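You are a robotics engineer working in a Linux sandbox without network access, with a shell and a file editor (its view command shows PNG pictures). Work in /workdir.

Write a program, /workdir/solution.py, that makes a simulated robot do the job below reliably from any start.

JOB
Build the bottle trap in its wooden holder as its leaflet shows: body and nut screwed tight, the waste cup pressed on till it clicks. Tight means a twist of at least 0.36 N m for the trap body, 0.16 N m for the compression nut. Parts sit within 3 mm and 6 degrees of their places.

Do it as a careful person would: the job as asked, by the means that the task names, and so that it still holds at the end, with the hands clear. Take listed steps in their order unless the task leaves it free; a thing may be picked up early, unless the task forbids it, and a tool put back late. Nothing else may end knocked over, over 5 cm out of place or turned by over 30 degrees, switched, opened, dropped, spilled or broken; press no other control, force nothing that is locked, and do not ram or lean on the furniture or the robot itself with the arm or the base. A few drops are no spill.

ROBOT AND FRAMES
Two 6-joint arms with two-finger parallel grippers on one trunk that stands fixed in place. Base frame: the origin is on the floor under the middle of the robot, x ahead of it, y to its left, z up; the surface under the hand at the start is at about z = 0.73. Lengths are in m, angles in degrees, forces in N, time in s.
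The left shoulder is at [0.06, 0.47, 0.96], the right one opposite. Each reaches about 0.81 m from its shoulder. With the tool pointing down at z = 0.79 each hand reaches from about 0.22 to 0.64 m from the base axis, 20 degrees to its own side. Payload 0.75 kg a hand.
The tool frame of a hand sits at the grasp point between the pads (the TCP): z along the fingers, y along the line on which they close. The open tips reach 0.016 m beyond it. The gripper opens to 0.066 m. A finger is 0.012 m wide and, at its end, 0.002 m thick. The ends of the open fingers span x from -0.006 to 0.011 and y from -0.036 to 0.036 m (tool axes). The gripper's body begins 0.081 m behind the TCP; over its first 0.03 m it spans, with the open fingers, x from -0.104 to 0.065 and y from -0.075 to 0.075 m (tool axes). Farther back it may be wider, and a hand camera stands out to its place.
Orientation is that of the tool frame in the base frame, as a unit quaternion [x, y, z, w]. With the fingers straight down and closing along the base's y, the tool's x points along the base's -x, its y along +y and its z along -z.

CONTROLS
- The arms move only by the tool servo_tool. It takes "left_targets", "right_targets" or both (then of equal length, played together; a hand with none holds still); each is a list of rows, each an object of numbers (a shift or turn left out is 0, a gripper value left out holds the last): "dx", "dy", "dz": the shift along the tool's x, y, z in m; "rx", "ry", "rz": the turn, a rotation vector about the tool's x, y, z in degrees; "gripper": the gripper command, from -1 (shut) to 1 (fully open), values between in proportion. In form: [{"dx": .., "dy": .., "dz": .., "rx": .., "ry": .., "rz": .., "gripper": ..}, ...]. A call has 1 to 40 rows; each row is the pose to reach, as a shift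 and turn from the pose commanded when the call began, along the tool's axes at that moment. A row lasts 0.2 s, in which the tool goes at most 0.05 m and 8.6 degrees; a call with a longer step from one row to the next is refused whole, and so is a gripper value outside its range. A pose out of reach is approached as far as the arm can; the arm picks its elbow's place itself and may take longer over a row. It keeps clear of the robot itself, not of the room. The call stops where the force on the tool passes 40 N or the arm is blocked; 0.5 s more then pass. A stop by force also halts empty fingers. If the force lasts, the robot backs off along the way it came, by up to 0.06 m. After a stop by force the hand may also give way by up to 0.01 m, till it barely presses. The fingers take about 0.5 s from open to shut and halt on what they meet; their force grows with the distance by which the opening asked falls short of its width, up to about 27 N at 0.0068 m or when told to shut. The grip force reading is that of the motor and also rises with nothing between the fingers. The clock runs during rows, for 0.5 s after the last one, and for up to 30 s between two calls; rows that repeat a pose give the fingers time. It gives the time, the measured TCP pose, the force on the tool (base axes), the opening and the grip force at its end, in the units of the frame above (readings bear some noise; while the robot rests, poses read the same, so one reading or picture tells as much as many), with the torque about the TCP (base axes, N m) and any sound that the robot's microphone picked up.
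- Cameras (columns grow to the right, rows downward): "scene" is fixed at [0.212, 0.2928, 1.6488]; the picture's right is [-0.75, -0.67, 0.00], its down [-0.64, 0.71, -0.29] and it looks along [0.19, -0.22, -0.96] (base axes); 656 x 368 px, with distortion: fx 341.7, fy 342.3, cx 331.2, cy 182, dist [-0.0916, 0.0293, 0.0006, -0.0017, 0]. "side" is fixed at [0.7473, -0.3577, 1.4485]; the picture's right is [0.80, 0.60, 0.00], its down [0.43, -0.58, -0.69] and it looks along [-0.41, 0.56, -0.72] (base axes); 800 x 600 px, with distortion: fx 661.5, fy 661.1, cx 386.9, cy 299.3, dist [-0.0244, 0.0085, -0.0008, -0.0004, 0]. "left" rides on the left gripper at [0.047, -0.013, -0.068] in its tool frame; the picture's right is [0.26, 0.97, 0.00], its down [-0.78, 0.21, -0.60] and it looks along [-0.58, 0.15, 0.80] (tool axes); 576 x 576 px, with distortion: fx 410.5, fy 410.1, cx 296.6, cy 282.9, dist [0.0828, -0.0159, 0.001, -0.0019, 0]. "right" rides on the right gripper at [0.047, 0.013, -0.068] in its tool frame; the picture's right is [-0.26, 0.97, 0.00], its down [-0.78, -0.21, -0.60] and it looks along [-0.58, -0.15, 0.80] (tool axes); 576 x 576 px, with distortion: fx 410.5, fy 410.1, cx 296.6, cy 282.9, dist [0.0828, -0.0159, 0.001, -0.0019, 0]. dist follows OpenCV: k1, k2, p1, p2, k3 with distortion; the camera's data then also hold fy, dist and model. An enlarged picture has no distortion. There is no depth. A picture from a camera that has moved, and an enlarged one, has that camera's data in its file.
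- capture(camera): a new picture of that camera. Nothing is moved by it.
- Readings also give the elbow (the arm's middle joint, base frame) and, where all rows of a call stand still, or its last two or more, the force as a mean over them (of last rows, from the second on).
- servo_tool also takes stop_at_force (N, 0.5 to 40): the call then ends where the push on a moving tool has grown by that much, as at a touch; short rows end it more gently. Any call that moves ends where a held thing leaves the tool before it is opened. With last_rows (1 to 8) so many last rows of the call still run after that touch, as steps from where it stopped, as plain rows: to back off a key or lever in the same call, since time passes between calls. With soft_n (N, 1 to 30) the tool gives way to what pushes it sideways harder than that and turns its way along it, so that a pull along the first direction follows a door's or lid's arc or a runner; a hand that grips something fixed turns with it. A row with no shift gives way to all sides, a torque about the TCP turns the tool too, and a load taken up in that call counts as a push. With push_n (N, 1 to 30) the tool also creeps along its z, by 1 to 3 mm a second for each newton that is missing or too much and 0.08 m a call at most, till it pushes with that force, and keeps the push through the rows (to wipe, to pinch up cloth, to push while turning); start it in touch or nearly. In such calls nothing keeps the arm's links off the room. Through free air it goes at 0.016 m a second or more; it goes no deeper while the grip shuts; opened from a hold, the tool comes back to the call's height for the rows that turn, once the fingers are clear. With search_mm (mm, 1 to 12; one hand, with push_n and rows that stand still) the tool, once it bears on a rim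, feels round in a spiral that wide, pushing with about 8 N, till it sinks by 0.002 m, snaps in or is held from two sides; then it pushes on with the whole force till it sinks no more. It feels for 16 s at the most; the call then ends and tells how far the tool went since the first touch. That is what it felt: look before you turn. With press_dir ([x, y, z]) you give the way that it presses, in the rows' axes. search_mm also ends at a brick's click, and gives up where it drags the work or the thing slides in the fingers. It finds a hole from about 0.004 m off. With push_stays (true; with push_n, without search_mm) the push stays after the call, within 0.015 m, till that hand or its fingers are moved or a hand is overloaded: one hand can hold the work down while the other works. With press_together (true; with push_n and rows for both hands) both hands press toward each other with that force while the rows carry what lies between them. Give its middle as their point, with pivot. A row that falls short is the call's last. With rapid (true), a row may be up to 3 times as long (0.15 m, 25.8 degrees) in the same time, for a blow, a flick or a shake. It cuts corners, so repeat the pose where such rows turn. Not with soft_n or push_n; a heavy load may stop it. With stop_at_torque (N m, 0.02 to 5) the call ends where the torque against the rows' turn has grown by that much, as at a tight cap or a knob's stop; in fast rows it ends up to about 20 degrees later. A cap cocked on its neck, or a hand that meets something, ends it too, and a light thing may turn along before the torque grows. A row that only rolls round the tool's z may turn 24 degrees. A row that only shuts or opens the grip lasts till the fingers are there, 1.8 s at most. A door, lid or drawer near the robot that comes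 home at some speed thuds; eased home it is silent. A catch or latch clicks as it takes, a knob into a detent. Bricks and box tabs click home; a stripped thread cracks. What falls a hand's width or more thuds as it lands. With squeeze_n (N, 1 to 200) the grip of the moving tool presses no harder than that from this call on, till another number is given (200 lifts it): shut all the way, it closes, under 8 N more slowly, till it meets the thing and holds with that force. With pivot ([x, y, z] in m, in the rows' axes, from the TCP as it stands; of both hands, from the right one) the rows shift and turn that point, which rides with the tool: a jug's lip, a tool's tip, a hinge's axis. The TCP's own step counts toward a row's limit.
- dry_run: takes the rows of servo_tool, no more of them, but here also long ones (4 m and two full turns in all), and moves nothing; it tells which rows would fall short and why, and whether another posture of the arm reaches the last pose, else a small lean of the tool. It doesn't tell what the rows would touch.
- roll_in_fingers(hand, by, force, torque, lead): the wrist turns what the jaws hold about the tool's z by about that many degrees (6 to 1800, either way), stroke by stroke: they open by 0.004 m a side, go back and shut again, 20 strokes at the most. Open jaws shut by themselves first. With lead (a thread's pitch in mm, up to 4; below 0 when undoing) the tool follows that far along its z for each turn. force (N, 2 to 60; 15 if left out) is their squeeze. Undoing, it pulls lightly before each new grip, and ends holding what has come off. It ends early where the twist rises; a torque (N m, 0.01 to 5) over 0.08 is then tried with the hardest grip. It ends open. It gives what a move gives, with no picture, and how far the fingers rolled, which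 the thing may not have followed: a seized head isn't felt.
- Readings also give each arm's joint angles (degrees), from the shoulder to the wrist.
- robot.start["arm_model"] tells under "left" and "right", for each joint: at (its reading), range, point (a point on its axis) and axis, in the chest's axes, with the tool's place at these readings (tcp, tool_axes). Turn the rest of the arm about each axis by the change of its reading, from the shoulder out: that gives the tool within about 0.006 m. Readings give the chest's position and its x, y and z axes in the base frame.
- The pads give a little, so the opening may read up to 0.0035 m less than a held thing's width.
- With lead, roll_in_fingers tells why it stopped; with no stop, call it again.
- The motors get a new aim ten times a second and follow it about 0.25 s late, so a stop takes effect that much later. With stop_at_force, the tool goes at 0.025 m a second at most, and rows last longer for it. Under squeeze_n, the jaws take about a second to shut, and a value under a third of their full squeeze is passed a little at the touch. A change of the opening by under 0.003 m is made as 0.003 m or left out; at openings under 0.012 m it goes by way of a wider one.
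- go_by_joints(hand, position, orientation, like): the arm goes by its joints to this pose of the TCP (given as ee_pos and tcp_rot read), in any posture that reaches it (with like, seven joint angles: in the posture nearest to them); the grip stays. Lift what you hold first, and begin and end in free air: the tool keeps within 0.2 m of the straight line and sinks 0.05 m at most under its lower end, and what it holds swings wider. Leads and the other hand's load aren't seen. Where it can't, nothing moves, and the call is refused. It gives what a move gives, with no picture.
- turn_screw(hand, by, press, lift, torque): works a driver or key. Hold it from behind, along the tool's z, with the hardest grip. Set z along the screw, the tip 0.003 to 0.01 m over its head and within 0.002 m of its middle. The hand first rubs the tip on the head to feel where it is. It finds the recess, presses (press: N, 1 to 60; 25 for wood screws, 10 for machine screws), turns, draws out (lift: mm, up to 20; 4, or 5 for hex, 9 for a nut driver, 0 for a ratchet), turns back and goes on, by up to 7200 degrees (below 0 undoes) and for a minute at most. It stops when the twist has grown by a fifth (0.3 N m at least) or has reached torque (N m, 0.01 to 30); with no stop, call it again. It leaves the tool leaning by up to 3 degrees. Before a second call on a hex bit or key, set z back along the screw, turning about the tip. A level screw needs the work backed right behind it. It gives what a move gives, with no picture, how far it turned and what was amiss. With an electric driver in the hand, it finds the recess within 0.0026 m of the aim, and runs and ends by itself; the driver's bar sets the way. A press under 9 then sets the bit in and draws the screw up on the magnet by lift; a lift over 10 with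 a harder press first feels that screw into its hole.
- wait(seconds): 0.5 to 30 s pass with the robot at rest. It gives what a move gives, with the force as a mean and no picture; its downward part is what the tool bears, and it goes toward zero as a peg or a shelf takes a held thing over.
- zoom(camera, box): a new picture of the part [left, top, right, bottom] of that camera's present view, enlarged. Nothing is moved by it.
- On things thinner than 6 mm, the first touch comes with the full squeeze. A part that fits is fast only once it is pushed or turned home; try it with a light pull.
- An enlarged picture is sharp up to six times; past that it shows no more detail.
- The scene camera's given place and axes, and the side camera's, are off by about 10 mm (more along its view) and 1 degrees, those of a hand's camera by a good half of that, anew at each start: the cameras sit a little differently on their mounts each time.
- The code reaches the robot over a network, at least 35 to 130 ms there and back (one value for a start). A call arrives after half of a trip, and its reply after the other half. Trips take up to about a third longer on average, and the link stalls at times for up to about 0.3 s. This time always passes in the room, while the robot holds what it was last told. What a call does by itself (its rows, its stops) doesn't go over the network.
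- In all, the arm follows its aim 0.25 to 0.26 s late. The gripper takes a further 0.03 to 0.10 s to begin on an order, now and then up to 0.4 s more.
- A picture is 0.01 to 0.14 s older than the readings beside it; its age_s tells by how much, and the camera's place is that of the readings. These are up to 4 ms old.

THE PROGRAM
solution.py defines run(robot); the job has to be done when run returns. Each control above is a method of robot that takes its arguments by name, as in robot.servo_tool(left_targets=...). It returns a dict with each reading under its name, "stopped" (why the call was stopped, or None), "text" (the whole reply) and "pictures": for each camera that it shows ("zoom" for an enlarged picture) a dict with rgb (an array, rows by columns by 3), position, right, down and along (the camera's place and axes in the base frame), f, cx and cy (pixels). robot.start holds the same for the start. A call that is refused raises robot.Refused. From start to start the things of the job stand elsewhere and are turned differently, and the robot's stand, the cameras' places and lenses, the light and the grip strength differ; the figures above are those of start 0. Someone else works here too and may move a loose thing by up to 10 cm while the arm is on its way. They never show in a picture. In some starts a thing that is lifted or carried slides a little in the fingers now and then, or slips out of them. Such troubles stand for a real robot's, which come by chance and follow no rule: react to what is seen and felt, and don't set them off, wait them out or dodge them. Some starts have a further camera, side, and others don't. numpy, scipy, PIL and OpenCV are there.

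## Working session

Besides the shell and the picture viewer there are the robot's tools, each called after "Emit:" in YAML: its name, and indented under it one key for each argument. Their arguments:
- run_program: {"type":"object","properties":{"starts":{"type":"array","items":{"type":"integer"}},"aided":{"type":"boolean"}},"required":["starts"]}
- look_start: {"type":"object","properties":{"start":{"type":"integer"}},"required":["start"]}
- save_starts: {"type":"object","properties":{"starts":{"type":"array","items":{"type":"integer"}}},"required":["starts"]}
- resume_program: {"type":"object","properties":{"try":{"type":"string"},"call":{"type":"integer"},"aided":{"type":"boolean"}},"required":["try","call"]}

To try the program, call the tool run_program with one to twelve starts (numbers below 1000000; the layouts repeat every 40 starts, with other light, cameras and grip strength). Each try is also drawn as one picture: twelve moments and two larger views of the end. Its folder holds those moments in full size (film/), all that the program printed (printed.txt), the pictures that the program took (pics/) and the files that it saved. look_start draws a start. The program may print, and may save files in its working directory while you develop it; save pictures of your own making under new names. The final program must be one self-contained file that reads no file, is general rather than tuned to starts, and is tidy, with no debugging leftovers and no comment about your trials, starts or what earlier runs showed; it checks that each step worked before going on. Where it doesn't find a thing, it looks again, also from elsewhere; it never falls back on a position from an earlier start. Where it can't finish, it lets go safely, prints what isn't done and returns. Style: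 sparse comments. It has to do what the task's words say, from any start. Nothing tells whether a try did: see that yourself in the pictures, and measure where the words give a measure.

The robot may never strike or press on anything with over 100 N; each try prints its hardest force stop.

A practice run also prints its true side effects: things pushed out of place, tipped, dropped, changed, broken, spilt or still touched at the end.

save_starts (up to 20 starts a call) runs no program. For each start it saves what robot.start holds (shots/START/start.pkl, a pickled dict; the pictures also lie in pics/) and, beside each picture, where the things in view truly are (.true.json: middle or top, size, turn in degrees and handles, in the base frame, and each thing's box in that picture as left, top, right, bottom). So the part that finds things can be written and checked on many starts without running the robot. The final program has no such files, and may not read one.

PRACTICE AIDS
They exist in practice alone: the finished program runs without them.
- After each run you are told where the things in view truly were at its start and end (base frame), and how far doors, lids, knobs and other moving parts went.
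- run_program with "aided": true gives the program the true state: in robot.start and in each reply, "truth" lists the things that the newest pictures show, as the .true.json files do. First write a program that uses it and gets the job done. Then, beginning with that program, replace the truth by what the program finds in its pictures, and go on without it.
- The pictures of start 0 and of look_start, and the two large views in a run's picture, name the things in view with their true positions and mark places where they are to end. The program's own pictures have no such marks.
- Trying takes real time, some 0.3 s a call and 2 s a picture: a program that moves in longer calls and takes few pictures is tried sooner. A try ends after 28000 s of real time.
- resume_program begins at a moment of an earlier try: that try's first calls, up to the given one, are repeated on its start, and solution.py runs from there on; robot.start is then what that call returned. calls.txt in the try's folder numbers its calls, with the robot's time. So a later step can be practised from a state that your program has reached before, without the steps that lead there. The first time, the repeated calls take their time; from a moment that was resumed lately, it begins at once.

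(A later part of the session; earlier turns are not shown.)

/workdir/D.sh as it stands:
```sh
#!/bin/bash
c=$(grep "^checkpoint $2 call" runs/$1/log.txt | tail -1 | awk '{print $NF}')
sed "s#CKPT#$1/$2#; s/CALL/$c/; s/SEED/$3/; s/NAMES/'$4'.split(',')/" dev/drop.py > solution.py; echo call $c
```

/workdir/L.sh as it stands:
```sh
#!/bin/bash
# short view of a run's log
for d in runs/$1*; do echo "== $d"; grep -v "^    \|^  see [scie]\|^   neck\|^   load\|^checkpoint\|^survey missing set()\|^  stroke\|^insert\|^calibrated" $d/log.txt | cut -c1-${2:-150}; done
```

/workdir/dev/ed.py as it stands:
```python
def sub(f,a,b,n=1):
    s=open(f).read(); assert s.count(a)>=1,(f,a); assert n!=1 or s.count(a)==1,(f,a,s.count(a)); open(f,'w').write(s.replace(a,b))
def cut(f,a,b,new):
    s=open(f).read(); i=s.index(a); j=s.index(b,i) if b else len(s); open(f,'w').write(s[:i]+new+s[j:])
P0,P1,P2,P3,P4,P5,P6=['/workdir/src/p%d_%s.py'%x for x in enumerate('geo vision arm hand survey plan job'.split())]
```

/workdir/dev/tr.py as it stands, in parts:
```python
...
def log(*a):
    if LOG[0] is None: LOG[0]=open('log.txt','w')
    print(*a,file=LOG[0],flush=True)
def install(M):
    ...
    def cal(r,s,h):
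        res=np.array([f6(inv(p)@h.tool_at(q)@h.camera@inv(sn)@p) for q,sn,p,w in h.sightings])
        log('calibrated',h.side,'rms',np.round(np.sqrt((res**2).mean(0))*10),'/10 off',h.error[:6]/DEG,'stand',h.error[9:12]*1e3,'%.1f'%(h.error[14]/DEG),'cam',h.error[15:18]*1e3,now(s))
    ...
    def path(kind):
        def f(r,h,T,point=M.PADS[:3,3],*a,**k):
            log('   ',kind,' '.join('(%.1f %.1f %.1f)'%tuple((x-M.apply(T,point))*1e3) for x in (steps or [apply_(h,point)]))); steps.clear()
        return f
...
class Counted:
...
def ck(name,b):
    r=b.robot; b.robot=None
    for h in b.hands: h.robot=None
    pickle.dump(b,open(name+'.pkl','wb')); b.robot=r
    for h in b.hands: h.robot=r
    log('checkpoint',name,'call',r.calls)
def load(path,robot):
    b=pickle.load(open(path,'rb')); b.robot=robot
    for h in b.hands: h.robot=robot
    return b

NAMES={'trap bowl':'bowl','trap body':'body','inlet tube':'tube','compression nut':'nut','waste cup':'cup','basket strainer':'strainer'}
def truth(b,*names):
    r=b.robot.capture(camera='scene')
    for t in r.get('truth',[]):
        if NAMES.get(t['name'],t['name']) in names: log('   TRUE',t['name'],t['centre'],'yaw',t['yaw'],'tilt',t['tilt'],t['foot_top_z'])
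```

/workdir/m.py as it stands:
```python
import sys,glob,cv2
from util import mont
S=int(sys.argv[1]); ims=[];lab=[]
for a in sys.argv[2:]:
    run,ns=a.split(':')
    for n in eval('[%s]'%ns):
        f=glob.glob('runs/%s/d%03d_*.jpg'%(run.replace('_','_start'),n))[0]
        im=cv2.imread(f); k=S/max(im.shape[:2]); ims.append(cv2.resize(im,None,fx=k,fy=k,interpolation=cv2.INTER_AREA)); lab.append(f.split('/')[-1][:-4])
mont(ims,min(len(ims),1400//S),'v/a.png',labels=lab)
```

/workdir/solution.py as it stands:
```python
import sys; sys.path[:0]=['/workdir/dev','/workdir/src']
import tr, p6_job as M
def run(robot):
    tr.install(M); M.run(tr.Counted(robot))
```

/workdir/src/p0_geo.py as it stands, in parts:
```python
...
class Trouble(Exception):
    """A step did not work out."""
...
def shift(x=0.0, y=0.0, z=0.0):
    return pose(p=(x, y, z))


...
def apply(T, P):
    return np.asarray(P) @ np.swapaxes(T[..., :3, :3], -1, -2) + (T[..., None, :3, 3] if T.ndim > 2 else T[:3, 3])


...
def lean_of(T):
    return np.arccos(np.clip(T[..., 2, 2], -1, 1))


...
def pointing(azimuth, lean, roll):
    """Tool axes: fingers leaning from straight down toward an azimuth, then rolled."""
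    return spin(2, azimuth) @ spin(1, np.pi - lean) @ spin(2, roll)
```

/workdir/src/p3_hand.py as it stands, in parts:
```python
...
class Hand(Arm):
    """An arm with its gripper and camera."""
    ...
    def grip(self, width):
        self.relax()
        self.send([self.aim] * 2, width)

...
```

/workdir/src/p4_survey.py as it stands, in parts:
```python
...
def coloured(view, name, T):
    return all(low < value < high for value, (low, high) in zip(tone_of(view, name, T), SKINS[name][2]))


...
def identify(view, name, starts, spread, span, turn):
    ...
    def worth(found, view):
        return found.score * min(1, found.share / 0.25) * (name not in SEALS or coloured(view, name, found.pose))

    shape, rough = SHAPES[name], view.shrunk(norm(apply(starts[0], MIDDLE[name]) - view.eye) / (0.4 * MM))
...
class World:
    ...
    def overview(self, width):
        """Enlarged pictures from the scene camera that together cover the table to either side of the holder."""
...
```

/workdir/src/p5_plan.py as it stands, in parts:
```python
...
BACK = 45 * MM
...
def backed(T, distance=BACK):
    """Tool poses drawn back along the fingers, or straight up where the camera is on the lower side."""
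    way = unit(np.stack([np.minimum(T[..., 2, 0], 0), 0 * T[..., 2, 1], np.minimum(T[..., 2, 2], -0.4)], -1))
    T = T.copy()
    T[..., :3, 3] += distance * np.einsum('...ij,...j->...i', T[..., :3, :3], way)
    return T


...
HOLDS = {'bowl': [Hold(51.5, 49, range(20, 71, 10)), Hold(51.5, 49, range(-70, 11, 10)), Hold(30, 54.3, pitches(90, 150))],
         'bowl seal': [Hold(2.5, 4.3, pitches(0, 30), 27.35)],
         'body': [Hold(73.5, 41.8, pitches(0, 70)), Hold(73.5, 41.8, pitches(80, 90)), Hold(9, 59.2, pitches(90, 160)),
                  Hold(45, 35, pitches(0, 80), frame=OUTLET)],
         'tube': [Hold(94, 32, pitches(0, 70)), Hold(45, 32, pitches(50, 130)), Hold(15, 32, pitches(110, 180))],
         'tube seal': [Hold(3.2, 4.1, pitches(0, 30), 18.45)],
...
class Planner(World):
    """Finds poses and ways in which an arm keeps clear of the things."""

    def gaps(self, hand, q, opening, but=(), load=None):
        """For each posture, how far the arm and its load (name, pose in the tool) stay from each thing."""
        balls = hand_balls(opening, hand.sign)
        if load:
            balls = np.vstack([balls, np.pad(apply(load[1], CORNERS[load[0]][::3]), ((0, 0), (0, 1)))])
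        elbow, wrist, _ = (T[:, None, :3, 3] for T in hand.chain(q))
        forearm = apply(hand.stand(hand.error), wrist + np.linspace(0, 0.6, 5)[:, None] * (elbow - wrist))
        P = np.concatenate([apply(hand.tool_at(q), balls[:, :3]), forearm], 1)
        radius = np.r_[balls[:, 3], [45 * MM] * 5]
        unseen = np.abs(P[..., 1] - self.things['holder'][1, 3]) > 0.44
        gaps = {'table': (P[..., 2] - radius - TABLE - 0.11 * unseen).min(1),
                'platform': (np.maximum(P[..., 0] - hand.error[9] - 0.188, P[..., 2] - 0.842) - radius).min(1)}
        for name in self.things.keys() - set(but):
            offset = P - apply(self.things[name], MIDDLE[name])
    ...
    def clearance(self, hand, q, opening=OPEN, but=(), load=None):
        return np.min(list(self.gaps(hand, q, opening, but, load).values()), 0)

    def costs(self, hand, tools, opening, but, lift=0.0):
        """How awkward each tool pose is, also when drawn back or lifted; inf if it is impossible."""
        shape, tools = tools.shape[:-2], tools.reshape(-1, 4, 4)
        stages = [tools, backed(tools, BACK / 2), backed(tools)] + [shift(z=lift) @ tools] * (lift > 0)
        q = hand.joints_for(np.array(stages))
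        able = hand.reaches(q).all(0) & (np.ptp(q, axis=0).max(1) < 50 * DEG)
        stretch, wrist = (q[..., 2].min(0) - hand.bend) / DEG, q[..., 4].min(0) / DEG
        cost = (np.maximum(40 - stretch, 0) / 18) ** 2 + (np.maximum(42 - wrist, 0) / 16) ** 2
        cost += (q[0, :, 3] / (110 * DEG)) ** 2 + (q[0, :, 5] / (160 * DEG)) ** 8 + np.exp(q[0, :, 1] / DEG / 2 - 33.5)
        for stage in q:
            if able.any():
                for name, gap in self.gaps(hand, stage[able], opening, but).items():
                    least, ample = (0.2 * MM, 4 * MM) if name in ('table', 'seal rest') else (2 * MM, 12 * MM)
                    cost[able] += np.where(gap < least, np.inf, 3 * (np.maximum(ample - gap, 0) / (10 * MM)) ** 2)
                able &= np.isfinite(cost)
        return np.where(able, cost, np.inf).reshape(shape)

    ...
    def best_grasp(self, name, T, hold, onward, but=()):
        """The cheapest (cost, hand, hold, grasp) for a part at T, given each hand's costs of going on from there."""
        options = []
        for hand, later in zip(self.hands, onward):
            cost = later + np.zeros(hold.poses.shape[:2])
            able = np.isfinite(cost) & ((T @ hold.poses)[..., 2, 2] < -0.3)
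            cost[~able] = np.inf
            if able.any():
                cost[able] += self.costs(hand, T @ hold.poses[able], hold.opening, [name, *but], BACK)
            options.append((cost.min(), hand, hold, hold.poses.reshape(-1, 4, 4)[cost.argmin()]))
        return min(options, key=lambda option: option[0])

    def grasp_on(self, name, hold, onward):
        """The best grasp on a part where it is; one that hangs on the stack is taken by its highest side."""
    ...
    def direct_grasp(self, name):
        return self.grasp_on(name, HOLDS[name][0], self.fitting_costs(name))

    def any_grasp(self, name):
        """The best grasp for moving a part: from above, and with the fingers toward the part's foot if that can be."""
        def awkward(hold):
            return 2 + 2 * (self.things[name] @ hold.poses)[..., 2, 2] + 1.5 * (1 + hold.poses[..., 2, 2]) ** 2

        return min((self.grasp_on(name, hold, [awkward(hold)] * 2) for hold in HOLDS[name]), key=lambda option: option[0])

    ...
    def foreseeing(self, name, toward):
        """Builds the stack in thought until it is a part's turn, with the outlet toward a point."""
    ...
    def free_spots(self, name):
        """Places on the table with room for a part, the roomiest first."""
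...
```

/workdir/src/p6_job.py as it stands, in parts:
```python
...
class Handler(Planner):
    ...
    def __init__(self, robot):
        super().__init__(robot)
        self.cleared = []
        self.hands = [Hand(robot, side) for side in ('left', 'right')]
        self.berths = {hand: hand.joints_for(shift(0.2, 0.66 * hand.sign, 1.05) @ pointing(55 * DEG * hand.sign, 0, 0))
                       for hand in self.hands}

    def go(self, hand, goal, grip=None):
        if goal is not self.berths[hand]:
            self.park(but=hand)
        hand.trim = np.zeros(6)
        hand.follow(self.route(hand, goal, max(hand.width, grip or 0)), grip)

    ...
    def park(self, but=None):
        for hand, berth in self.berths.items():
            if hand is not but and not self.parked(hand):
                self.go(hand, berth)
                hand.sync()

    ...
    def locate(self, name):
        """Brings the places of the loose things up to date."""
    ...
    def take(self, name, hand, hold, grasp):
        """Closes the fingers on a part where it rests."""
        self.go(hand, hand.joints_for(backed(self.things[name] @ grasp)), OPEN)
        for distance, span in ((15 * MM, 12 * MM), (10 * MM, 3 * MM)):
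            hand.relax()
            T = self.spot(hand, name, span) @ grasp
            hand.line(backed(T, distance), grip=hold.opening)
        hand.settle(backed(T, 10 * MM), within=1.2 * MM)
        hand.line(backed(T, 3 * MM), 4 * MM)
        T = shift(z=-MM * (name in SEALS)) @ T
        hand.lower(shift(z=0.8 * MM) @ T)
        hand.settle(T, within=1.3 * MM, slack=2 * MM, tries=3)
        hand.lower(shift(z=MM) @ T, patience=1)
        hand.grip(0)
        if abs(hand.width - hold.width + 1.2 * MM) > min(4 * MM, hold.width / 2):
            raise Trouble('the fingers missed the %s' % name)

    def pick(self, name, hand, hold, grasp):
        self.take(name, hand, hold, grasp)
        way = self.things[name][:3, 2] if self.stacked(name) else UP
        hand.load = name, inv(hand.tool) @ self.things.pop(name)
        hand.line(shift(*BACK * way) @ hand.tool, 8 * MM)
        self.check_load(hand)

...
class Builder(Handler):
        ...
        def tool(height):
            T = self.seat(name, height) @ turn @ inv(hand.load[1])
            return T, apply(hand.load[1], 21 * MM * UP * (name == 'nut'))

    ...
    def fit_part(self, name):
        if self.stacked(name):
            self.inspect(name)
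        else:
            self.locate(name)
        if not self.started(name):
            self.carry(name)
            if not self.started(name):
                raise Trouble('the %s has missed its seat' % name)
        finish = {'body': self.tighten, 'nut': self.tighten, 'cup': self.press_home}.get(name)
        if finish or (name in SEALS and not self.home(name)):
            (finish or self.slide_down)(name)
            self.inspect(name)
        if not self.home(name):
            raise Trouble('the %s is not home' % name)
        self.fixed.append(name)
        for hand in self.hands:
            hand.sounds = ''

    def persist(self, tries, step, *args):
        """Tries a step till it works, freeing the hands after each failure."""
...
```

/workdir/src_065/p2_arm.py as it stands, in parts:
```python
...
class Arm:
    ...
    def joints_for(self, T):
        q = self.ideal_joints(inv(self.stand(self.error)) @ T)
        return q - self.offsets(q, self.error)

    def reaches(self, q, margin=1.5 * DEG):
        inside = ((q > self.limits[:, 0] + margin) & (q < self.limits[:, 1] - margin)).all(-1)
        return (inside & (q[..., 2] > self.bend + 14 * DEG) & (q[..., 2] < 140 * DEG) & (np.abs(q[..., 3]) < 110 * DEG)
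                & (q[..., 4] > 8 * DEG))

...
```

View /workdir/v/a.png

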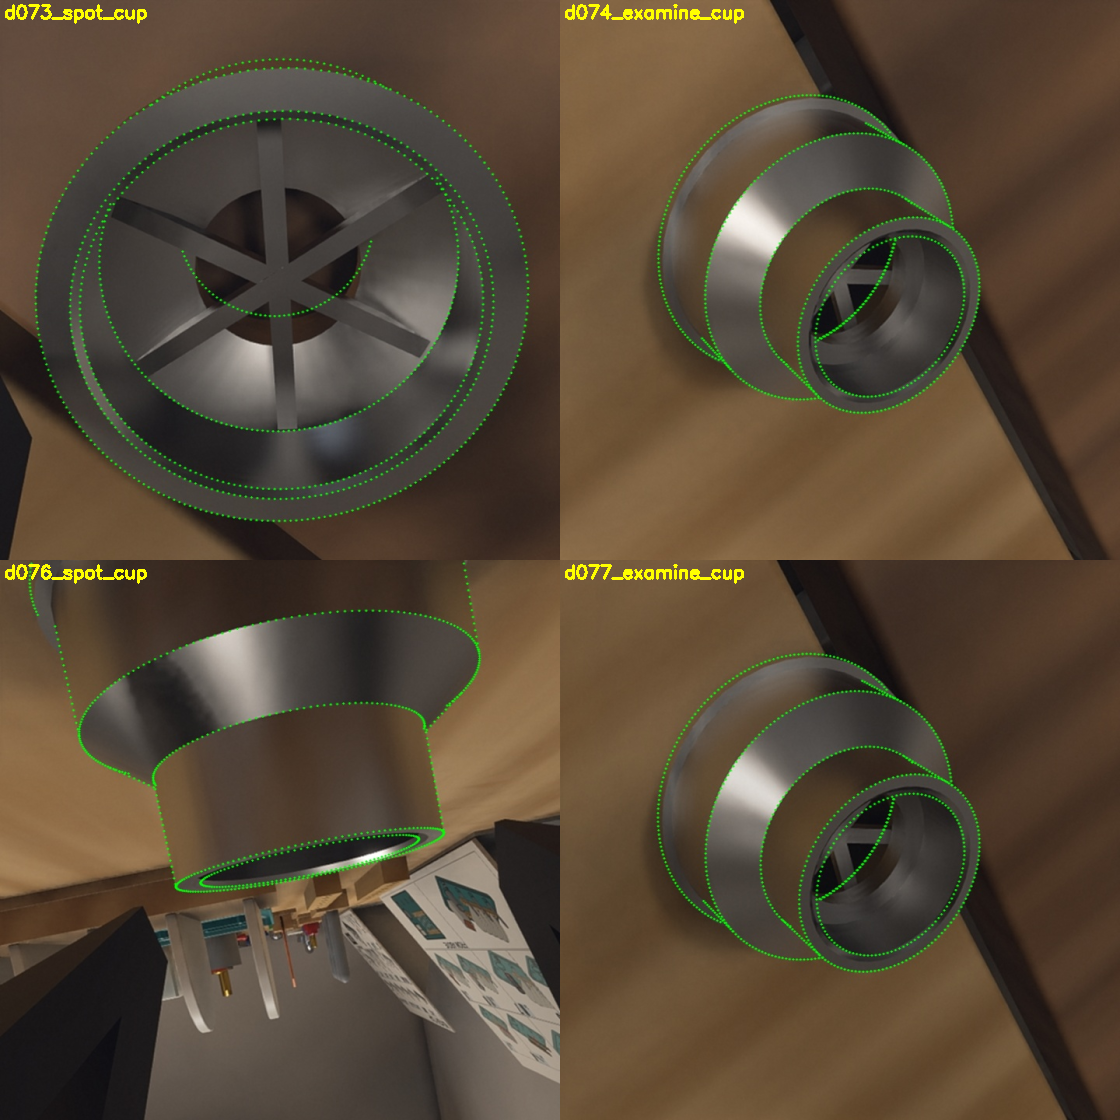

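```bash
cd /workdir; cat > dev/drop.py <<'EOF'
import sys; sys.path[:0]=['/workdir/dev','/workdir/src']
import tr, p6_job as M, pickle
from p6_job import *
def run(robot):
    tr.install(M); robot=tr.Counted(robot); robot.calls=CALL
    job=tr.load('/workdir/runs/CKPT.pkl',robot); rng=np.random.default_rng(SEED)
    def drop(spec):
        name,_,want=spec.partition(':')
        job.locate(name)
        cost,hand,hold,grasp=job.any_grasp(name)
        if want:
            def awkward(h): return 2+6*(job.things[name]@h.poses)[...,2,2]*(-1)+6
            cost,hand,hold,grasp=min((job.grasp_on(name,h,[awkward(h)]*2) for h in HOLDS[name]),key=lambda o:o[0])
        if cost==np.inf: tr.log('no grasp',name); return
        job.pick(name,hand,hold,grasp)
        spots=list(islice(job.free_spots(name),5)); best=(1e9,None)
        for _ in range(3000 if want else 200):
            p=spots[rng.integers(len(spots))][0]+(rng.uniform(0.04,0.08) if want else rng.uniform(0.07,0.13))*UP
            T=shift(*p)@pointing(rng.uniform(-3,3),rng.uniform(20,100 if want else 85)*DEG,rng.uniform(-3,3)); q=hand.joints_for(T)
            miss=abs(lean_of(T@hand.load[1])/DEG-float(want))+(p[2]-TABLE)*300 if want else 0
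            if miss<best[0] and hand.reaches(q,8*DEG) and job.clearance(hand,q[None],OPEN,[name],hand.load)[0]>0.012: best=miss,q
        job.go(hand,best[1]); tr.log('DROP',name,'lean %.0f'%(lean_of(hand.tool@hand.load[1])/DEG))
        hand.load=None; hand.grip(OPEN); job.park(); tr.truth(job,name)
        pickle.dump((name,job.overview(0.46),dict(job.things),job.camera,robot.capture(camera='scene').get('truth')),open('drops.pkl','ab'))
        job.locate(name); T=job.things[name]
        tr.log('FOUND',name,apply(T,MIDDLE[name])*1e3,'lean %.0f'%(lean_of(T)/DEG)); tr.truth(job,name)
    for name in NAMES:
        job.persist(2,drop,name)
    tr.ck('dropped',job)
    print('built' if all(job.persist(10,job.fit_part,name) for name in PARTS) else 'FAILED',job.fixed)
    job.persist(2,job.let_go); job.persist(2,job.park)
EOF
./D.sh 072_start40 cal 2 'nut:180,bowl:180,strainer:180,tube:180,body:180'
```

```text
call 77
```

Emit:
resume_program:
  try: "072_start40"
  call: 77
  aided: true

```text
start 40: the program ran to its end; ended at 1814 s after 1279 calls; force stops 0; side effects: none; picture: runs/073_start40/film.png
truly, at the start (base frame, m): trap bowl middle [0.604, 0.145, 0.76], turned -52.0 degrees; bowl seal middle [0.323, 0.187, 0.746], turned -105.0 degrees; inlet tube middle [0.454, -0.108, 0.782], turned 43.0 degrees; tube seal middle [0.302, 0.109, 0.747], turned -105.0 degrees; basket strainer middle [0.411, 0.327, 0.744], turned 158.0 degrees; trap body middle [0.558, 0.31, 0.756], turned 165.0 degrees; compression nut middle [0.421, 0.006, 0.742], turned 73.0 degrees; waste cup middle [0.334, -0.065, 0.749], turned 102.0 degrees; bristle head middle [0.49, 0.41, 0.749], turned -90.0 degrees; drip dish middle [0.395, 0.41, 0.738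], turned -90.0 degrees; seal rest middle [0.314, 0.153, 0.737], turned -15.0 degrees; soap tank middle [0.31, 0.41, 0.753], turned -90.0 degrees; tank cap middle [0.565, 0.41, 0.739], turned -90.0 degrees; tube stand middle [0.525, -0.035, 0.747], turned -90.0 degrees; trap leaflet middle [0.778, 0.115, 0.863], turned -90.0 degrees
truly, at the end (base frame, m): trap bowl middle [0.435, 0.09, 0.768], turned -153.0 degrees; bowl seal middle [0.435, 0.089, 0.784], turned -7.0 degrees; inlet tube middle [0.435, 0.091, 0.853], turned -156.0 degrees; tube seal middle [0.435, 0.091, 0.872], turned 15.0 degrees; basket strainer middle [0.435, 0.091, 0.929], turned -42.0 degrees; trap body middle [0.435, 0.079, 0.826], turned -89.0 degrees; compression nut middle [0.435, 0.09, 0.867], turned -121.0 degrees; waste cup middle [0.435, 0.091, 0.911], turned 123.0 degrees; green tea towel middle [0.401, 0.759, 0.754], its own corners [[0.395, 0.777, 0.733], [0.489, 0.649, 0.745], [0.32, 0.684, 0.733], [0.361, 0.892, 0.733]], 23% lying open; plate divider middle [0.375, -0.48, 0.778], turned -90.0 degrees; plate divider middle [0.415, -0.48, 0.778], turned -90.0 degrees; soap tank middle [0.31, 0.41, 0.753], turned -90.0 degrees; plate divider middle [0.455, -0.48, 0.778], turned -90.0 degrees; drip dish middle [0.395, 0.41, 0.738], turned -90.0 degrees; plate divider middle [0.495, -0.48, 0.778], turned -90.0 degrees; divider block middle [0.455, -0.48, 0.741], turned -90.0 degrees
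Trouble: the strainer is not where it was
Trouble: the strainer is not where it was
built ['holder', 'bowl', 'bowl seal', 'body', 'tube', 'tube seal', 'nut', 'cup', 'strainer']
```

```bash
cd /workdir; ./L.sh 073 130
```

```text
== runs/073_start40
take nut left w 53 lean 40 [  40.6   52.7   75.7   55.4   43.4 -100.1] t=190 c=92
DROP nut lean 90
   TRUE compression nut [0.345, 0.36, 0.757] yaw 46.0 tilt 90 [0.719, 0.795]
survey missing {'nut'} t=233 c=140
seek nut t=233 c=140
  sought nut True t=248 c=156
FOUND nut [339.9 348.7 757.3] lean 90
   TRUE compression nut [0.345, 0.36, 0.757] yaw 46.0 tilt 90 [0.719, 0.795]
survey missing {'nut'} t=256 c=171
take bowl left w 49 lean 70 [ 47.5  61.9  67.4 -88.   58.7 123.8] t=256 c=171
DROP bowl lean 125
   TRUE trap bowl [0.635, 0.305, 0.758] yaw -62.0 tilt 84 [0.714, 0.801]
survey missing {'nut', 'bowl'} t=307 c=222
seek bowl t=307 c=222
  sought bowl True t=321 c=238
FOUND bowl [631.1 298.9 757. ] lean 84
   TRUE trap bowl [0.635, 0.305, 0.758] yaw -62.0 tilt 84 [0.714, 0.801]
survey missing {'nut', 'bowl'} t=329 c=253
take strainer left w 14 lean 60 [ 43.4  54.2  84.3 -39.3  90.7 150.1] t=329 c=253
  see FAIL spot strainer 0.60 38 #9
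   !! take: the strainer is not where it was
let go [None, None]
survey missing {'nut', 'strainer', 'bowl'} t=347 c=273
seek strainer t=347 c=273
  sought strainer True t=359 c=289
take strainer left w 14 lean 60 [ 43.3  54.1  84.1 -39.2  90.6 149.8] t=359 c=289
  see FAIL spot strainer 0.76 3 #11
   !! take: the strainer is not where it was
survey missing {'nut', 'strainer', 'bowl'} t=380 c=307
seek strainer t=380 c=307
  sought strainer True t=392 c=323
take tube right w 32 lean 70 [-20.3  58.3  67.1 -68.6  86.4 -53.8] t=392 c=323
DROP tube lean 135
   TRUE inlet tube [0.569, -0.095, 0.748] yaw -37.0 tilt 87 [0.721, 0.776]
survey missing {'tube', 'nut', 'strainer', 'bowl'} t=442 c=372
seek tube t=442 c=372
  sought tube True t=457 c=388
FOUND tube [ 571.  -103.4  750.2] lean 89
   TRUE inlet tube [0.569, -0.095, 0.748] yaw -37.0 tilt 87 [0.721, 0.776]
survey missing {'nut', 'strainer', 'bowl'} t=466 c=403
take body left w 42 lean 50 [  -3.3   60.5   61.2   49.3   79.8 -127.2] t=466 c=403
DROP body lean 108
   TRUE trap body [0.593, 0.077, 0.756] yaw -170.0 tilt 90 [0.719, 0.794]
survey missing {'nut', 'strainer', 'bowl', 'body'} t=508 c=451
seek body t=508 c=451
  sought body True t=528 c=467
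FOUND body [593.3  69.2 757.2] lean 90
   TRUE trap body [0.593, 0.077, 0.756] yaw -170.0 tilt 90 [0.719, 0.794]
survey missing {'nut', 'strainer', 'bowl'} t=539 c=482
take bowl left w 54 lean 14 [13.2 54.2 60.1  9.1 52.9 30.2] t=547 c=485
set down bowl t=567 c=500
survey missing {'nut', 'strainer', 'bowl'} t=588 c=522
seek bowl t=588 c=522
  sought bowl True t=600 c=538
take bowl left w 49 lean 44 [ 8.9 56.3 67.6 41.7 78.9 50. ] t=606 c=541
  inspect bowl [8.8 1.2 0. ] t=669 c=579
survey missing {'nut', 'strainer'} t=678 c=593
take bowl seal left w 4 lean 0 [ 45.6  31.8 105.8   0.3  42.  -56.1] t=678 c=593
  inspect bowl seal [43.6  0.7  4.1] t=730 c=628
survey missing {'nut', 'strainer'} t=738 c=642
take body left w 42 lean 60 [  19.7   61.3   66.3   81.5   47.8 -120.1] t=738 c=642
  inspect body [52.5  0.9  0. ] t=802 c=679
take body left w 42 lean 0 [ 45.   40.3  63.6   0.5  75.7 137.8] t=802 c=679
  inspect body [47.7  0.7  0. ] t=1045 c=809
take body left w 58 lean 0 [ 45.5  43.6  63.5   0.5  72.5 -18.2] t=1045 c=809
  inspect body [47.3  0.8  0. ] t=1084 c=833
survey missing {'nut', 'strainer'} t=1093 c=847
take tube right w 32 lean 53 [-21.3  52.3  85.  -84.4  42.3 -95.3] t=1093 c=847
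  inspect tube [16.   0.5  0. ] t=1169 c=894
survey missing {'nut', 'strainer'} t=1179 c=908
take tube seal left w 4 lean 1 [ 56.6  37.7  94.   -0.7  48.1 -74.5] t=1179 c=908
  inspect tube seal [68.   0.2  5.1] t=1245 c=951
survey missing {'nut', 'strainer'} t=1253 c=965
take nut left w 53 lean 51 [ 32.1  48.1  91.3 -15.1  89.3  -1.2] t=1253 c=965
  inspect nut [58.6  1.8  0. ] t=1310 c=1002
take nut left w 53 lean 0 [ 45.2  39.6  63.1   0.5  76.9 134.6] t=1310 c=1002
  inspect nut [54.4  1.3  0. ] t=1556 c=1156
take nut left w 53 lean 0 [45.1 40.8 61.7  0.5 77.1 66.5] t=1556 c=1156
  inspect nut [54.4  1.2  0. ] t=1588 c=1180
survey missing {'strainer'} t=1597 c=1194
take cup left w 60 lean 11 [63.5 56.3 53.8 -1.3 58.7  2.4] t=1597 c=1194
  inspect cup [92.3  0.5  0. ] t=1644 c=1224
  inspect cup [91.2  0.8  0. ] t=1682 c=1247
survey missing {'strainer'} t=1690 c=1261
take strainer left w 47 lean 50 [ 43.4  47.9  95.6 -41.6  73.9 147.8] t=1690 c=1261
set down strainer t=1713 c=1276
survey missing {'strainer'} t=1739 c=1300
seek strainer t=1739 c=1300
  sought strainer True t=1750 c=1316
take strainer left w 14 lean 10 [ 30.6  31.5 105.8 -14.4  41.5  90.6] t=1750 c=1316
  inspect strainer [22.6  0.4  0. ] t=1802 c=1351
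let go [None, None]
```

```bash
cd /workdir; grep -n "strainer" runs/073_start40/log.txt | grep see | cut -c1-200; python m.py 480 073_40:9,10,11,12
```

```text
43:  see FAIL spot strainer 0.60 38 #9
49:seek strainer t=347 c=273
50:  see examine strainer d [  -3.6    4.7   28.7    0.  -179.8   -0.1] at [406.6 315.7 730.1] lean 0.2 0.89 361 sh 1.00 #10 tone -0.38 -0.35
53:  see FAIL spot strainer 0.76 3 #11
56:seek strainer t=380 c=307
57:  see examine strainer d [-3.6  4.8 17.2  0.   0.2  0. ] at [406.6 315.8 741.6] lean 179.8 0.88 285 sh 1.00 #12 tone -0.07 -0.30
376:  see spot strainer d [ 0.6  0.2  0.1  0.1 -0.2  0. ] at [406.  316.  741.5] lean 180.0 0.85 128 sh 0.48 #87 tone -0.07 -0.34
377:  see spot strainer d [ 0.1  0.1 -0.2  0.   0.  -0. ] at [405.9 316.1 741.8] lean 179.9 0.77 332 sh 1.00 #88 tone -0.20 -0.01
383:  see check_load strainer d [ 0.4  0.1 -0.4  0.   0.1 -0. ] at [405.6 315.8 788.4] lean 179.8 0.65 314 sh 0.84 #89 tone -0.48 -0.35
389:seek strainer t=1739 c=1300
390:  see examine strainer d [  -3.8    4.5   28.8 -128.  -126.4    0. ] at [432.  276.1 730. ] lean 0.1 0.85 362 sh 1.00 #90 tone -0.36 -0.34
393:  see spot strainer d [ 0.   0.4  0.7 -0.  -0.2 -0. ] at [431.6 276.1 730.7] lean 0.2 0.87 317 sh 1.00 #91 tone -0.75 -0.39
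394:  see spot strainer d [ 0.2 -0.1 -0.1  0.  -0.2 -0. ] at [431.7 276.2 730.6] lean 0.2 0.90 351 sh 0.96 #92 tone -0.72 -0.40
400:  see check_load strainer d [ 0.3  0.1  0.2 -0.   0.  -0. ] at [432.2 275.  775.8] lean 0.3 0.86 254 sh 0.68 #93 tone -0.82 -0.40
403:  see check_load strainer d [-0.   0.  -0.1 -0.   0.   0. ] at [434.2  81.  952.6] lean 0.3 0.87 254 sh 0.68 #94 tone -0.75 -0.40
410:  see examine strainer d [ 0.2 -0.1 -0.3 -0.2 -0.   0. ] at [435.2  80.8 915.7] lean 0.1 0.82 293 sh 0.78 #95 tone -0.70 -0.37
```

View /workdir/v/a.png

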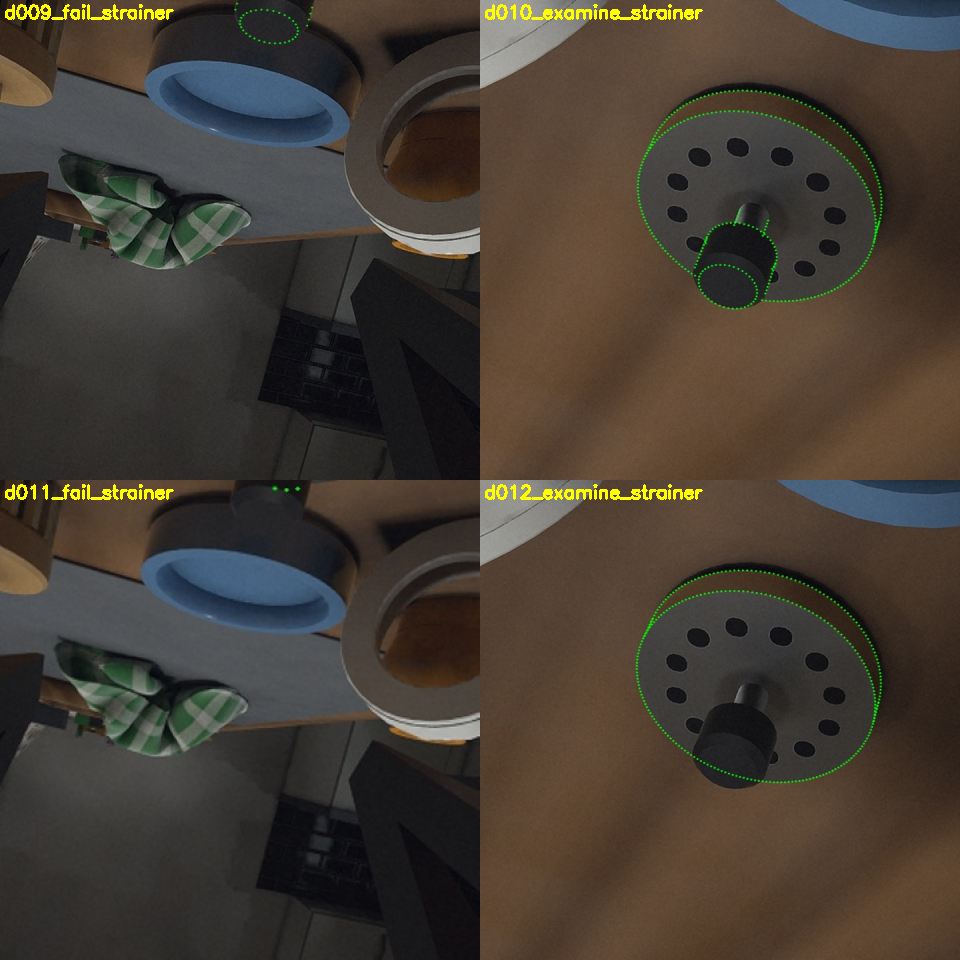

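```bash
cd /workdir; cp -r src src_072; cat > e.py <<'EOF'
import sys; sys.path[:0]=['dev']
from ed import *
sub(P4,"""        return found.score * min(1, found.share / 0.25) * (name not in SEALS or coloured(view, name, found.pose))
""","""        possible = apply(found.pose, CORNERS[name])[:, 2].min() > TABLE - 9 * MM
        return found.score * min(1, found.share / 0.25) * (possible and (name not in SEALS or coloured(view, name, found.pose)))
""")
sub(P5,"""                cost[able] += self.costs(hand, T @ hold.poses[able], hold.opening, [name, *but], BACK)
""","""                X = apply(inv(backed(hold_at[able]) @ hand.camera) @ T, CORNERS[name][::5])
                in_sight = (np.abs(X[..., :2]) < 0.68 * X[..., 2:]).all(2).mean(1)
                cost[able] += self.costs(hand, hold_at[able], hold.opening, [name, *but], BACK)
                cost[able] += 40 * np.maximum(0.4 - in_sight, 0)
""".replace('hold_at','tools'))
sub(P5,"""        options = []
        for hand, later in zip(self.hands, onward):
            cost = later + np.zeros(hold.poses.shape[:2])
            able = np.isfinite(cost) & ((T @ hold.poses)[..., 2, 2] < -0.3)
""","""        tools, options = T @ hold.poses, []
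        for hand, later in zip(self.hands, onward):
            cost = later + np.zeros(tools.shape[:2])
            able = np.isfinite(cost) & (tools[..., 2, 2] < -0.3)
""")
sub(P5,"""        for stage in q:
            if able.any():""","""        cost += sum(6 * (norm((tools - failed) * [1, 1, 1, 20], axis=(1, 2)) < 0.7) for failed in self.failures)
        for stage in q:
            if able.any():""")
sub(P5,'''    """Finds poses and ways in which an arm keeps clear of the things."""

''','''    """Finds poses and ways in which an arm keeps clear of the things."""

    def __init__(self, robot):
        super().__init__(robot)
        self.hands = [Hand(robot, side) for side in ('left', 'right')]
        self.failures = []

''')
sub(P6,"""        self.hands = [Hand(robot, side) for side in ('left', 'right')]
""","")
sub(P6,"""        self.go(hand, hand.joints_for(backed(self.things[name] @ grasp)), OPEN)
""","""        self.failures.append(self.things[name] @ grasp)  # until it has worked
        self.go(hand, hand.joints_for(backed(self.things[name] @ grasp)), OPEN)
""")
sub(P6,"""            raise Trouble('the fingers missed the %s' % name)
""","""            raise Trouble('the fingers missed the %s' % name)
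        self.failures.pop()
""")
sub(P6,"""        self.fixed.append(name)
""","""        self.fixed.append(name)
        self.failures = []
""")
sub('dev/tr.py',"b=pickle.load(open(path,'rb')); b.robot=robot","b=pickle.load(open(path,'rb')); b.robot=robot; b.__dict__.setdefault('failures',[])")
EOF
python e.py; cat > t47.py <<'EOF'
import sys,glob; sys.path[:0]=['/workdir/dev','/workdir/src']
import tr
from p6_job import *
np.set_printoptions(precision=2,suppress=True,linewidth=190)
for f in sorted(glob.glob('runs/07[12]*/cal.pkl')):
    b=tr.load(f,None); o=[]
    for n in PARTS:
        if n not in b.things: continue
        with b.foreseeing(n,np.array([.435,-1,0])):
            c,h,hold,g=b.direct_grasp(n); T=b.things[n]
            X=apply(inv(backed(T@g)@h.camera)@T,CORNERS[n][::5]); o.append('%s %.1f/%.2f'%(n,c,(np.abs(X[:,:2])<.68*X[:,2:]).all(1).mean()))
    print(f[5:16],'  '.join(o))
EOF
python t47.py
```

```text
071_start14 bowl 4.7/0.42  bowl seal 0.0/0.92  body inf/1.00  tube 0.1/0.86  tube seal 0.2/0.92  nut 0.2/0.85  cup 0.1/0.92  strainer 0.5/0.72
071_start15 bowl 0.8/0.74  bowl seal 0.0/0.81  body 1.3/0.57  tube 0.2/0.59  tube seal 0.2/0.96  nut 0.2/0.88  cup inf/1.00  strainer 0.2/0.90
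071_start19 bowl 0.4/0.84  bowl seal 0.0/1.00  body 2.9/0.92  tube 0.1/0.97  tube seal 0.2/1.00  nut 0.7/0.92  strainer 0.1/1.00
072_start40 bowl 0.2/0.82  bowl seal 0.0/1.00  body 1.4/0.75  tube 1.2/0.45  tube seal 0.2/1.00  nut 1.1/0.62  cup 0.1/1.00  strainer 0.1/1.00
072_start42 bowl 1.5/0.42  bowl seal 0.0/0.96  body 3.2/0.90  tube 0.0/1.00  tube seal 0.2/1.00  nut 0.1/1.00  cup 0.3/1.00  strainer 0.5/0.93
072_start44 bowl 1.3/0.53  bowl seal 0.0/1.00  body 3.6/1.00  tube 0.2/0.86  tube seal 0.2/1.00  nut 0.7/0.92  cup 0.0/1.00  strainer 0.1/1.00
072_start46 bowl 0.4/0.84  bowl seal 0.0/1.00  body 2.7/0.69  tube inf/1.00  tube seal 0.2/1.00  nut 0.0/1.00  cup 0.0/1.00  strainer 0.7/0.93
072_start48 bowl 0.3/0.84  bowl seal 0.0/1.00  body inf/1.00  tube 1.1/0.52  tube seal 0.2/1.00  nut 0.6/0.92  cup 0.2/0.95  strainer 0.1/1.00
072_start52 bowl 3.6/0.79  bowl seal 0.1/0.81  body 2.5/0.97  tube 0.2/0.66  tube seal 0.3/1.00  nut 0.5/0.92  cup 0.3/0.87  strainer 0.3/1.00
```

```bash
cd /workdir; python - <<'EOF'
import sys; sys.path[:0]=['dev']
from ed import *
sub('dev/drop.py',"        if want:\n            def","        if want and lean_of(job.things[name])<0.5:\n            def")
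EOF
./D.sh 072_start44 cal 3 'nut:90,nut:180,bowl:90,bowl:180,body:180,strainer:130'
```

```text
call 75
```

Emit:
resume_program:
  try: "072_start44"
  call: 75
  aided: true

```text
start 44: the program ran to its end; ended at 1862 s after 1187 calls; force stops 0; side effects: none; picture: runs/074_start44/film.png
truly, at the start (base frame, m): trap bowl middle [0.543, 0.033, 0.76], turned 93.0 degrees; bowl seal middle [0.293, -0.117, 0.746], turned -83.0 degrees; inlet tube middle [0.61, -0.193, 0.782], turned 75.0 degrees; tube seal middle [0.304, -0.196, 0.747], turned -83.0 degrees; basket strainer middle [0.293, 0.056, 0.744], turned 17.0 degrees; trap body middle [0.431, 0.031, 0.756], turned -147.0 degrees; compression nut middle [0.583, -0.073, 0.742], turned -20.0 degrees; waste cup middle [0.41, -0.293, 0.749], turned 24.0 degrees; soap tank middle [0.31, 0.21, 0.753], turned -90.0 degrees; drip dish middle [0.395, 0.21, 0.738], turned -90.0 degrees; bristle head middle [0.49, 0.21, 0.749], turned -90.0 degrees; seal rest middle [0.298, -0.151, 0.737], turned 7.0 degrees; tank cap middle [0.565, 0.21, 0.739], turned -90.0 degrees; tube stand middle [0.561, -0.244, 0.747], turned -90.0 degrees; trap leaflet middle [0.774, -0.11, 0.863], turned -90.0 degrees
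truly, at the end (base frame, m): trap bowl middle [0.435, -0.11, 0.768], turned -93.0 degrees; bowl seal middle [0.434, -0.111, 0.784], turned -175.0 degrees; inlet tube middle [0.435, -0.109, 0.853], turned 91.0 degrees; tube seal middle [0.434, -0.109, 0.872], turned 160.0 degrees; basket strainer middle [0.434, -0.108, 0.929], turned -80.0 degrees; trap body middle [0.435, -0.122, 0.826], turned -90.0 degrees; compression nut middle [0.435, -0.11, 0.867], turned -94.0 degrees; waste cup middle [0.435, -0.109, 0.911], turned -16.0 degrees; plate divider middle [0.375, -0.68, 0.778], turned -90.0 degrees; plate divider middle [0.415, -0.68, 0.778], turned -90.0 degrees; plate divider middle [0.455, -0.68, 0.778], turned -90.0 degrees; green tea towel middle [0.401, 0.559, 0.754], its own corners [[0.395, 0.577, 0.733], [0.489, 0.449, 0.745], [0.32, 0.484, 0.733], [0.361, 0.692, 0.733]], 23% lying open; plate divider middle [0.495, -0.68, 0.778], turned -90.0 degrees; divider block middle [0.455, -0.68, 0.741], turned -90.0 degrees; plate divider middle [0.535, -0.68, 0.778], turned -90.0 degrees
built ['holder', 'bowl', 'bowl seal', 'body', 'tube', 'tube seal', 'nut', 'cup', 'strainer']
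```

```bash
cd /workdir; ./L.sh 074 130 | grep -v "^survey missing"
```

```text
== runs/074_start44
take nut right w 53 lean 40 [-46.1  61.6  56.2  45.2  41.1 -73.4] t=192 c=83
DROP nut lean 89
   TRUE compression nut [0.496, -0.338, 0.757] yaw -165.0 tilt 90 [0.722, 0.792]
seek nut t=235 c=122
  sought nut True t=243 c=134
FOUND nut [ 504.8 -356.3  758.1] lean 90
   TRUE compression nut [0.496, -0.338, 0.757] yaw -165.0 tilt 90 [0.722, 0.792]
take nut right w 53 lean 31 [ -4.4  46.8  80.9 -27.7  70.9 -66. ] t=250 c=143
DROP nut lean 119
   TRUE compression nut [0.485, -0.287, 0.742] yaw -40.0 tilt 180 [0.73, 0.754]
seek nut t=295 c=181
  sought nut True t=304 c=193
FOUND nut [ 494.6 -305.4  743.1] lean 180
   TRUE compression nut [0.485, -0.287, 0.742] yaw -40.0 tilt 180 [0.73, 0.754]
take bowl left w 49 lean 70 [  25.6   62.8   65.6   94.5   55.7 -123.3] t=311 c=202
DROP bowl lean 89
   TRUE trap bowl [0.581, 0.135, 0.758] yaw 117.0 tilt 84 [0.715, 0.801]
seek bowl t=355 c=241
  sought bowl True t=366 c=253
FOUND bowl [590.6 117.6 757.6] lean 84
   TRUE trap bowl [0.581, 0.135, 0.758] yaw 117.0 tilt 84 [0.715, 0.801]
take bowl left w 49 lean 24 [ 40.2  57.2  55.2 -21.9  58.2  70.1] t=375 c=262
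DROP bowl lean 119
   TRUE trap bowl [0.499, 0.061, 0.758] yaw 42.0 tilt 84 [0.72, 0.795]
seek bowl t=418 c=300
  sought bowl True t=429 c=312
FOUND bowl [508.   43.5 757.4] lean 84
   TRUE trap bowl [0.499, 0.061, 0.758] yaw 42.0 tilt 84 [0.72, 0.795]
take body left w 42 lean 22 [ 42.1  41.7  86.4  26.   36.5 -29.1] t=438 c=321
DROP body lean 108
   TRUE trap body [0.591, 0.049, 0.756] yaw -170.0 tilt 90 [0.719, 0.794]
seek body t=477 c=358
  sought body True t=494 c=370
FOUND body [600.6  32.4 756.9] lean 90
   TRUE trap body [0.591, 0.049, 0.756] yaw -170.0 tilt 90 [0.719, 0.794]
take strainer left w 14 lean 60 [  38.4   58.    74.3   57.2   84.  -136.2] t=506 c=379
DROP strainer lean 119
   TRUE basket strainer [0.309, 0.019, 0.744] yaw 3.0 tilt 132 [0.71, 0.778]
seek strainer t=551 c=418
  see FAIL examine strainer 0.54 412 #24
  see FAIL examine strainer 0.53 166 #25
  see FAIL examine strainer 0.59 357 #26
  see FAIL examine strainer 0.52 410 #27
  see FAIL examine strainer 0.52 162 #28
  see FAIL examine strainer 0.40 142 #29
  sought strainer True t=636 c=456
FOUND strainer [317.6  -0.3 743.6] lean 133
   TRUE basket strainer [0.309, 0.019, 0.744] yaw 3.0 tilt 132 [0.71, 0.778]
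take bowl right w 49 lean 43 [-60.7  65.2  47.7  44.7  39.3  36.4] t=652 c=468
  inspect bowl [8.6 0.6 0. ] t=725 c=509
take bowl seal right w 4 lean 0 [-54.2  36.2  97.1   0.8  46.8  37.5] t=734 c=517
  inspect bowl seal [43.4  0.7  4.2] t=794 c=562
take body left w 42 lean 37 [ 38.   54.6  66.3 -20.2  24.7 -28.8] t=801 c=570
  inspect body [53.   0.8  0. ] t=860 c=606
take body right w 42 lean 0 [-44.4  37.4  68.7   1.1  73.9 139.3] t=860 c=606
  inspect body [47.7  0.8  0. ] t=1075 c=723
take body right w 58 lean 0 [-44.5  40.7  68.8   1.1  70.4  31.8] t=1075 c=723
  inspect body [47.7  1.   0. ] t=1104 c=743
take tube right w 32 lean 20 [-26.8  47.6  60.4  -0.1  52.    5.3] t=1113 c=751
  inspect tube [15.3  0.7  0. ] t=1160 c=788
take tube seal right w 4 lean 1 [-48.4  28.7 112.    1.9  39.4  62.5] t=1168 c=796
  inspect tube seal [95.6  0.3 15.7] t=1216 c=827
  inspect tube seal [67.5  0.3  0. ] t=1240 c=846
take nut right w 53 lean 30 [-30.6  59.3  57.7  15.7  89.8  27.2] t=1247 c=854
set down nut t=1269 c=869
seek nut t=1298 c=888
  sought nut True t=1308 c=900
take nut right w 53 lean 64 [ 12.2  40.9 128.9 -56.8  69.5 138.5] t=1308 c=900
  inspect nut [59.1  1.   0. ] t=1369 c=940
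take nut right w 53 lean 0 [-44.5  36.9  67.9   1.1  75.2 137.1] t=1369 c=940
  inspect nut [54.4  1.1  0. ] t=1607 c=1081
take nut right w 53 lean 0 [-44.4  38.4  66.    1.1  75.5  17.2] t=1607 c=1081
  inspect nut [54.4  0.9  0. ] t=1642 c=1107
take cup right w 60 lean 1 [-27.7  27.9 109.3   2.2  42.8   3. ] t=1651 c=1115
  inspect cup [92.2  1.2  0. ] t=1700 c=1149
  inspect cup [90.9  1.1  0. ] t=1728 c=1169
take strainer left w 47 lean 23 [ 67.4  58.3  55.3 -15.5  81.8 -46.4] t=1736 c=1177
set down strainer t=1758 c=1191
seek strainer t=1788 c=1211
  sought strainer True t=1798 c=1223
take strainer right w 14 lean 10 [-66.9  59.8  48.4   0.5  61.8   4.6] t=1798 c=1223
  inspect strainer [23.   0.9  0. ] t=1850 c=1257
let go [None, None]
```

```bash
cd /workdir; grep -n "strainer" runs/074_start44/log.txt | grep see | cut -c1-200; python m.py 400 074_44:24,25,26,27,28,29,30
```

```text
103:  see spot strainer d [-1.2  0.2  1.  -0.1  0.5 -0. ] at [300.7  38.7 731. ] lean 0.1 0.86 113 sh 0.37 #21 tone -0.42 -0.34
104:  see spot strainer d [ 0.1 -0.3  0.1  0.1  0.2 -0. ] at [300.9  38.4 731.1] lean 0.2 0.78 392 sh 1.00 #22 tone -0.39 -0.32
110:  see check_load strainer d [ 0.1 -0.2  0.3 -0.4 -0.1 -0. ] at [301.1  38.3 776.4] lean 0.5 0.73 349 sh 0.89 #23 tone 0.02 -0.33
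116:seek strainer t=551 c=418
117:  see FAIL examine strainer 0.54 412 #24
118:  see FAIL examine strainer 0.53 166 #25
119:  see FAIL examine strainer 0.59 357 #26
120:  see FAIL examine strainer 0.52 410 #27
121:  see FAIL examine strainer 0.52 162 #28
122:  see FAIL examine strainer 0.40 142 #29
123:  see examine strainer d [  6.5   3.7   2.4   7.1 -21.6   9.8] at [322.9   8.8 753.5] lean 133.2 0.82 253 sh 1.00 #30 tone -0.13 -0.30
407:  see spot strainer d [-0.1  0.4 -0.5  3.4  3.9  0.1] at [323.4   8.9 753.9] lean 137.1 0.57 284 sh 1.00 #95 tone -0.42 -0.26
408:  see spot strainer d [ 0.4 -0.1 -1.3  1.1 -3.5  0. ] at [323.9   9.9 754.7] lean 133.5 0.57 281 sh 1.00 #96 tone -0.57 -0.29
414:  see check_load strainer d [0.2 0.3 0.6 0.4 0.2 0.1] at [323.9   9.2 799.1] lean 133.5 0.59 238 sh 0.87 #97 tone -0.23 -0.29
420:seek strainer t=1788 c=1211
421:  see examine strainer d [  -3.4    1.5   28.   127.5 -127.    -0.3] at [310.   69.  730.8] lean 0.2 0.88 363 sh 1.00 #98 tone -0.44 -0.33
424:  see spot strainer d [-0.1  0.3  1.  -0.1  0.2 -0. ] at [310.4  69.2 731.8] lean 0.2 0.88 323 sh 1.00 #99 tone -0.78 -0.36
425:  see spot strainer d [-0.2 -0.  -0.4 -0.1  0.3  0. ] at [310.4  69.3 731.5] lean 0.3 0.89 361 sh 0.97 #100 tone -0.76 -0.36
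431:  see check_load strainer d [ 0.1  0.3  0.1 -0.2  0.2 -0. ] at [310.4  69.  775.8] lean 0.4 0.86 280 sh 0.77 #101 tone -0.90 -0.37
434:  see check_load strainer d [ 0.   0.   0.1  0.1  0.  -0.1] at [ 443.  -126.7  954.3] lean 0.3 0.89 281 sh 0.77 #102 tone -0.77 -0.35
441:  see examine strainer d [ 0.2  0.3 -0.1  0.4  0.2  0. ] at [ 443.1 -126.1  915.9] lean 0.2 0.86 272 sh 0.73 #103 tone -0.43 -0.34
```

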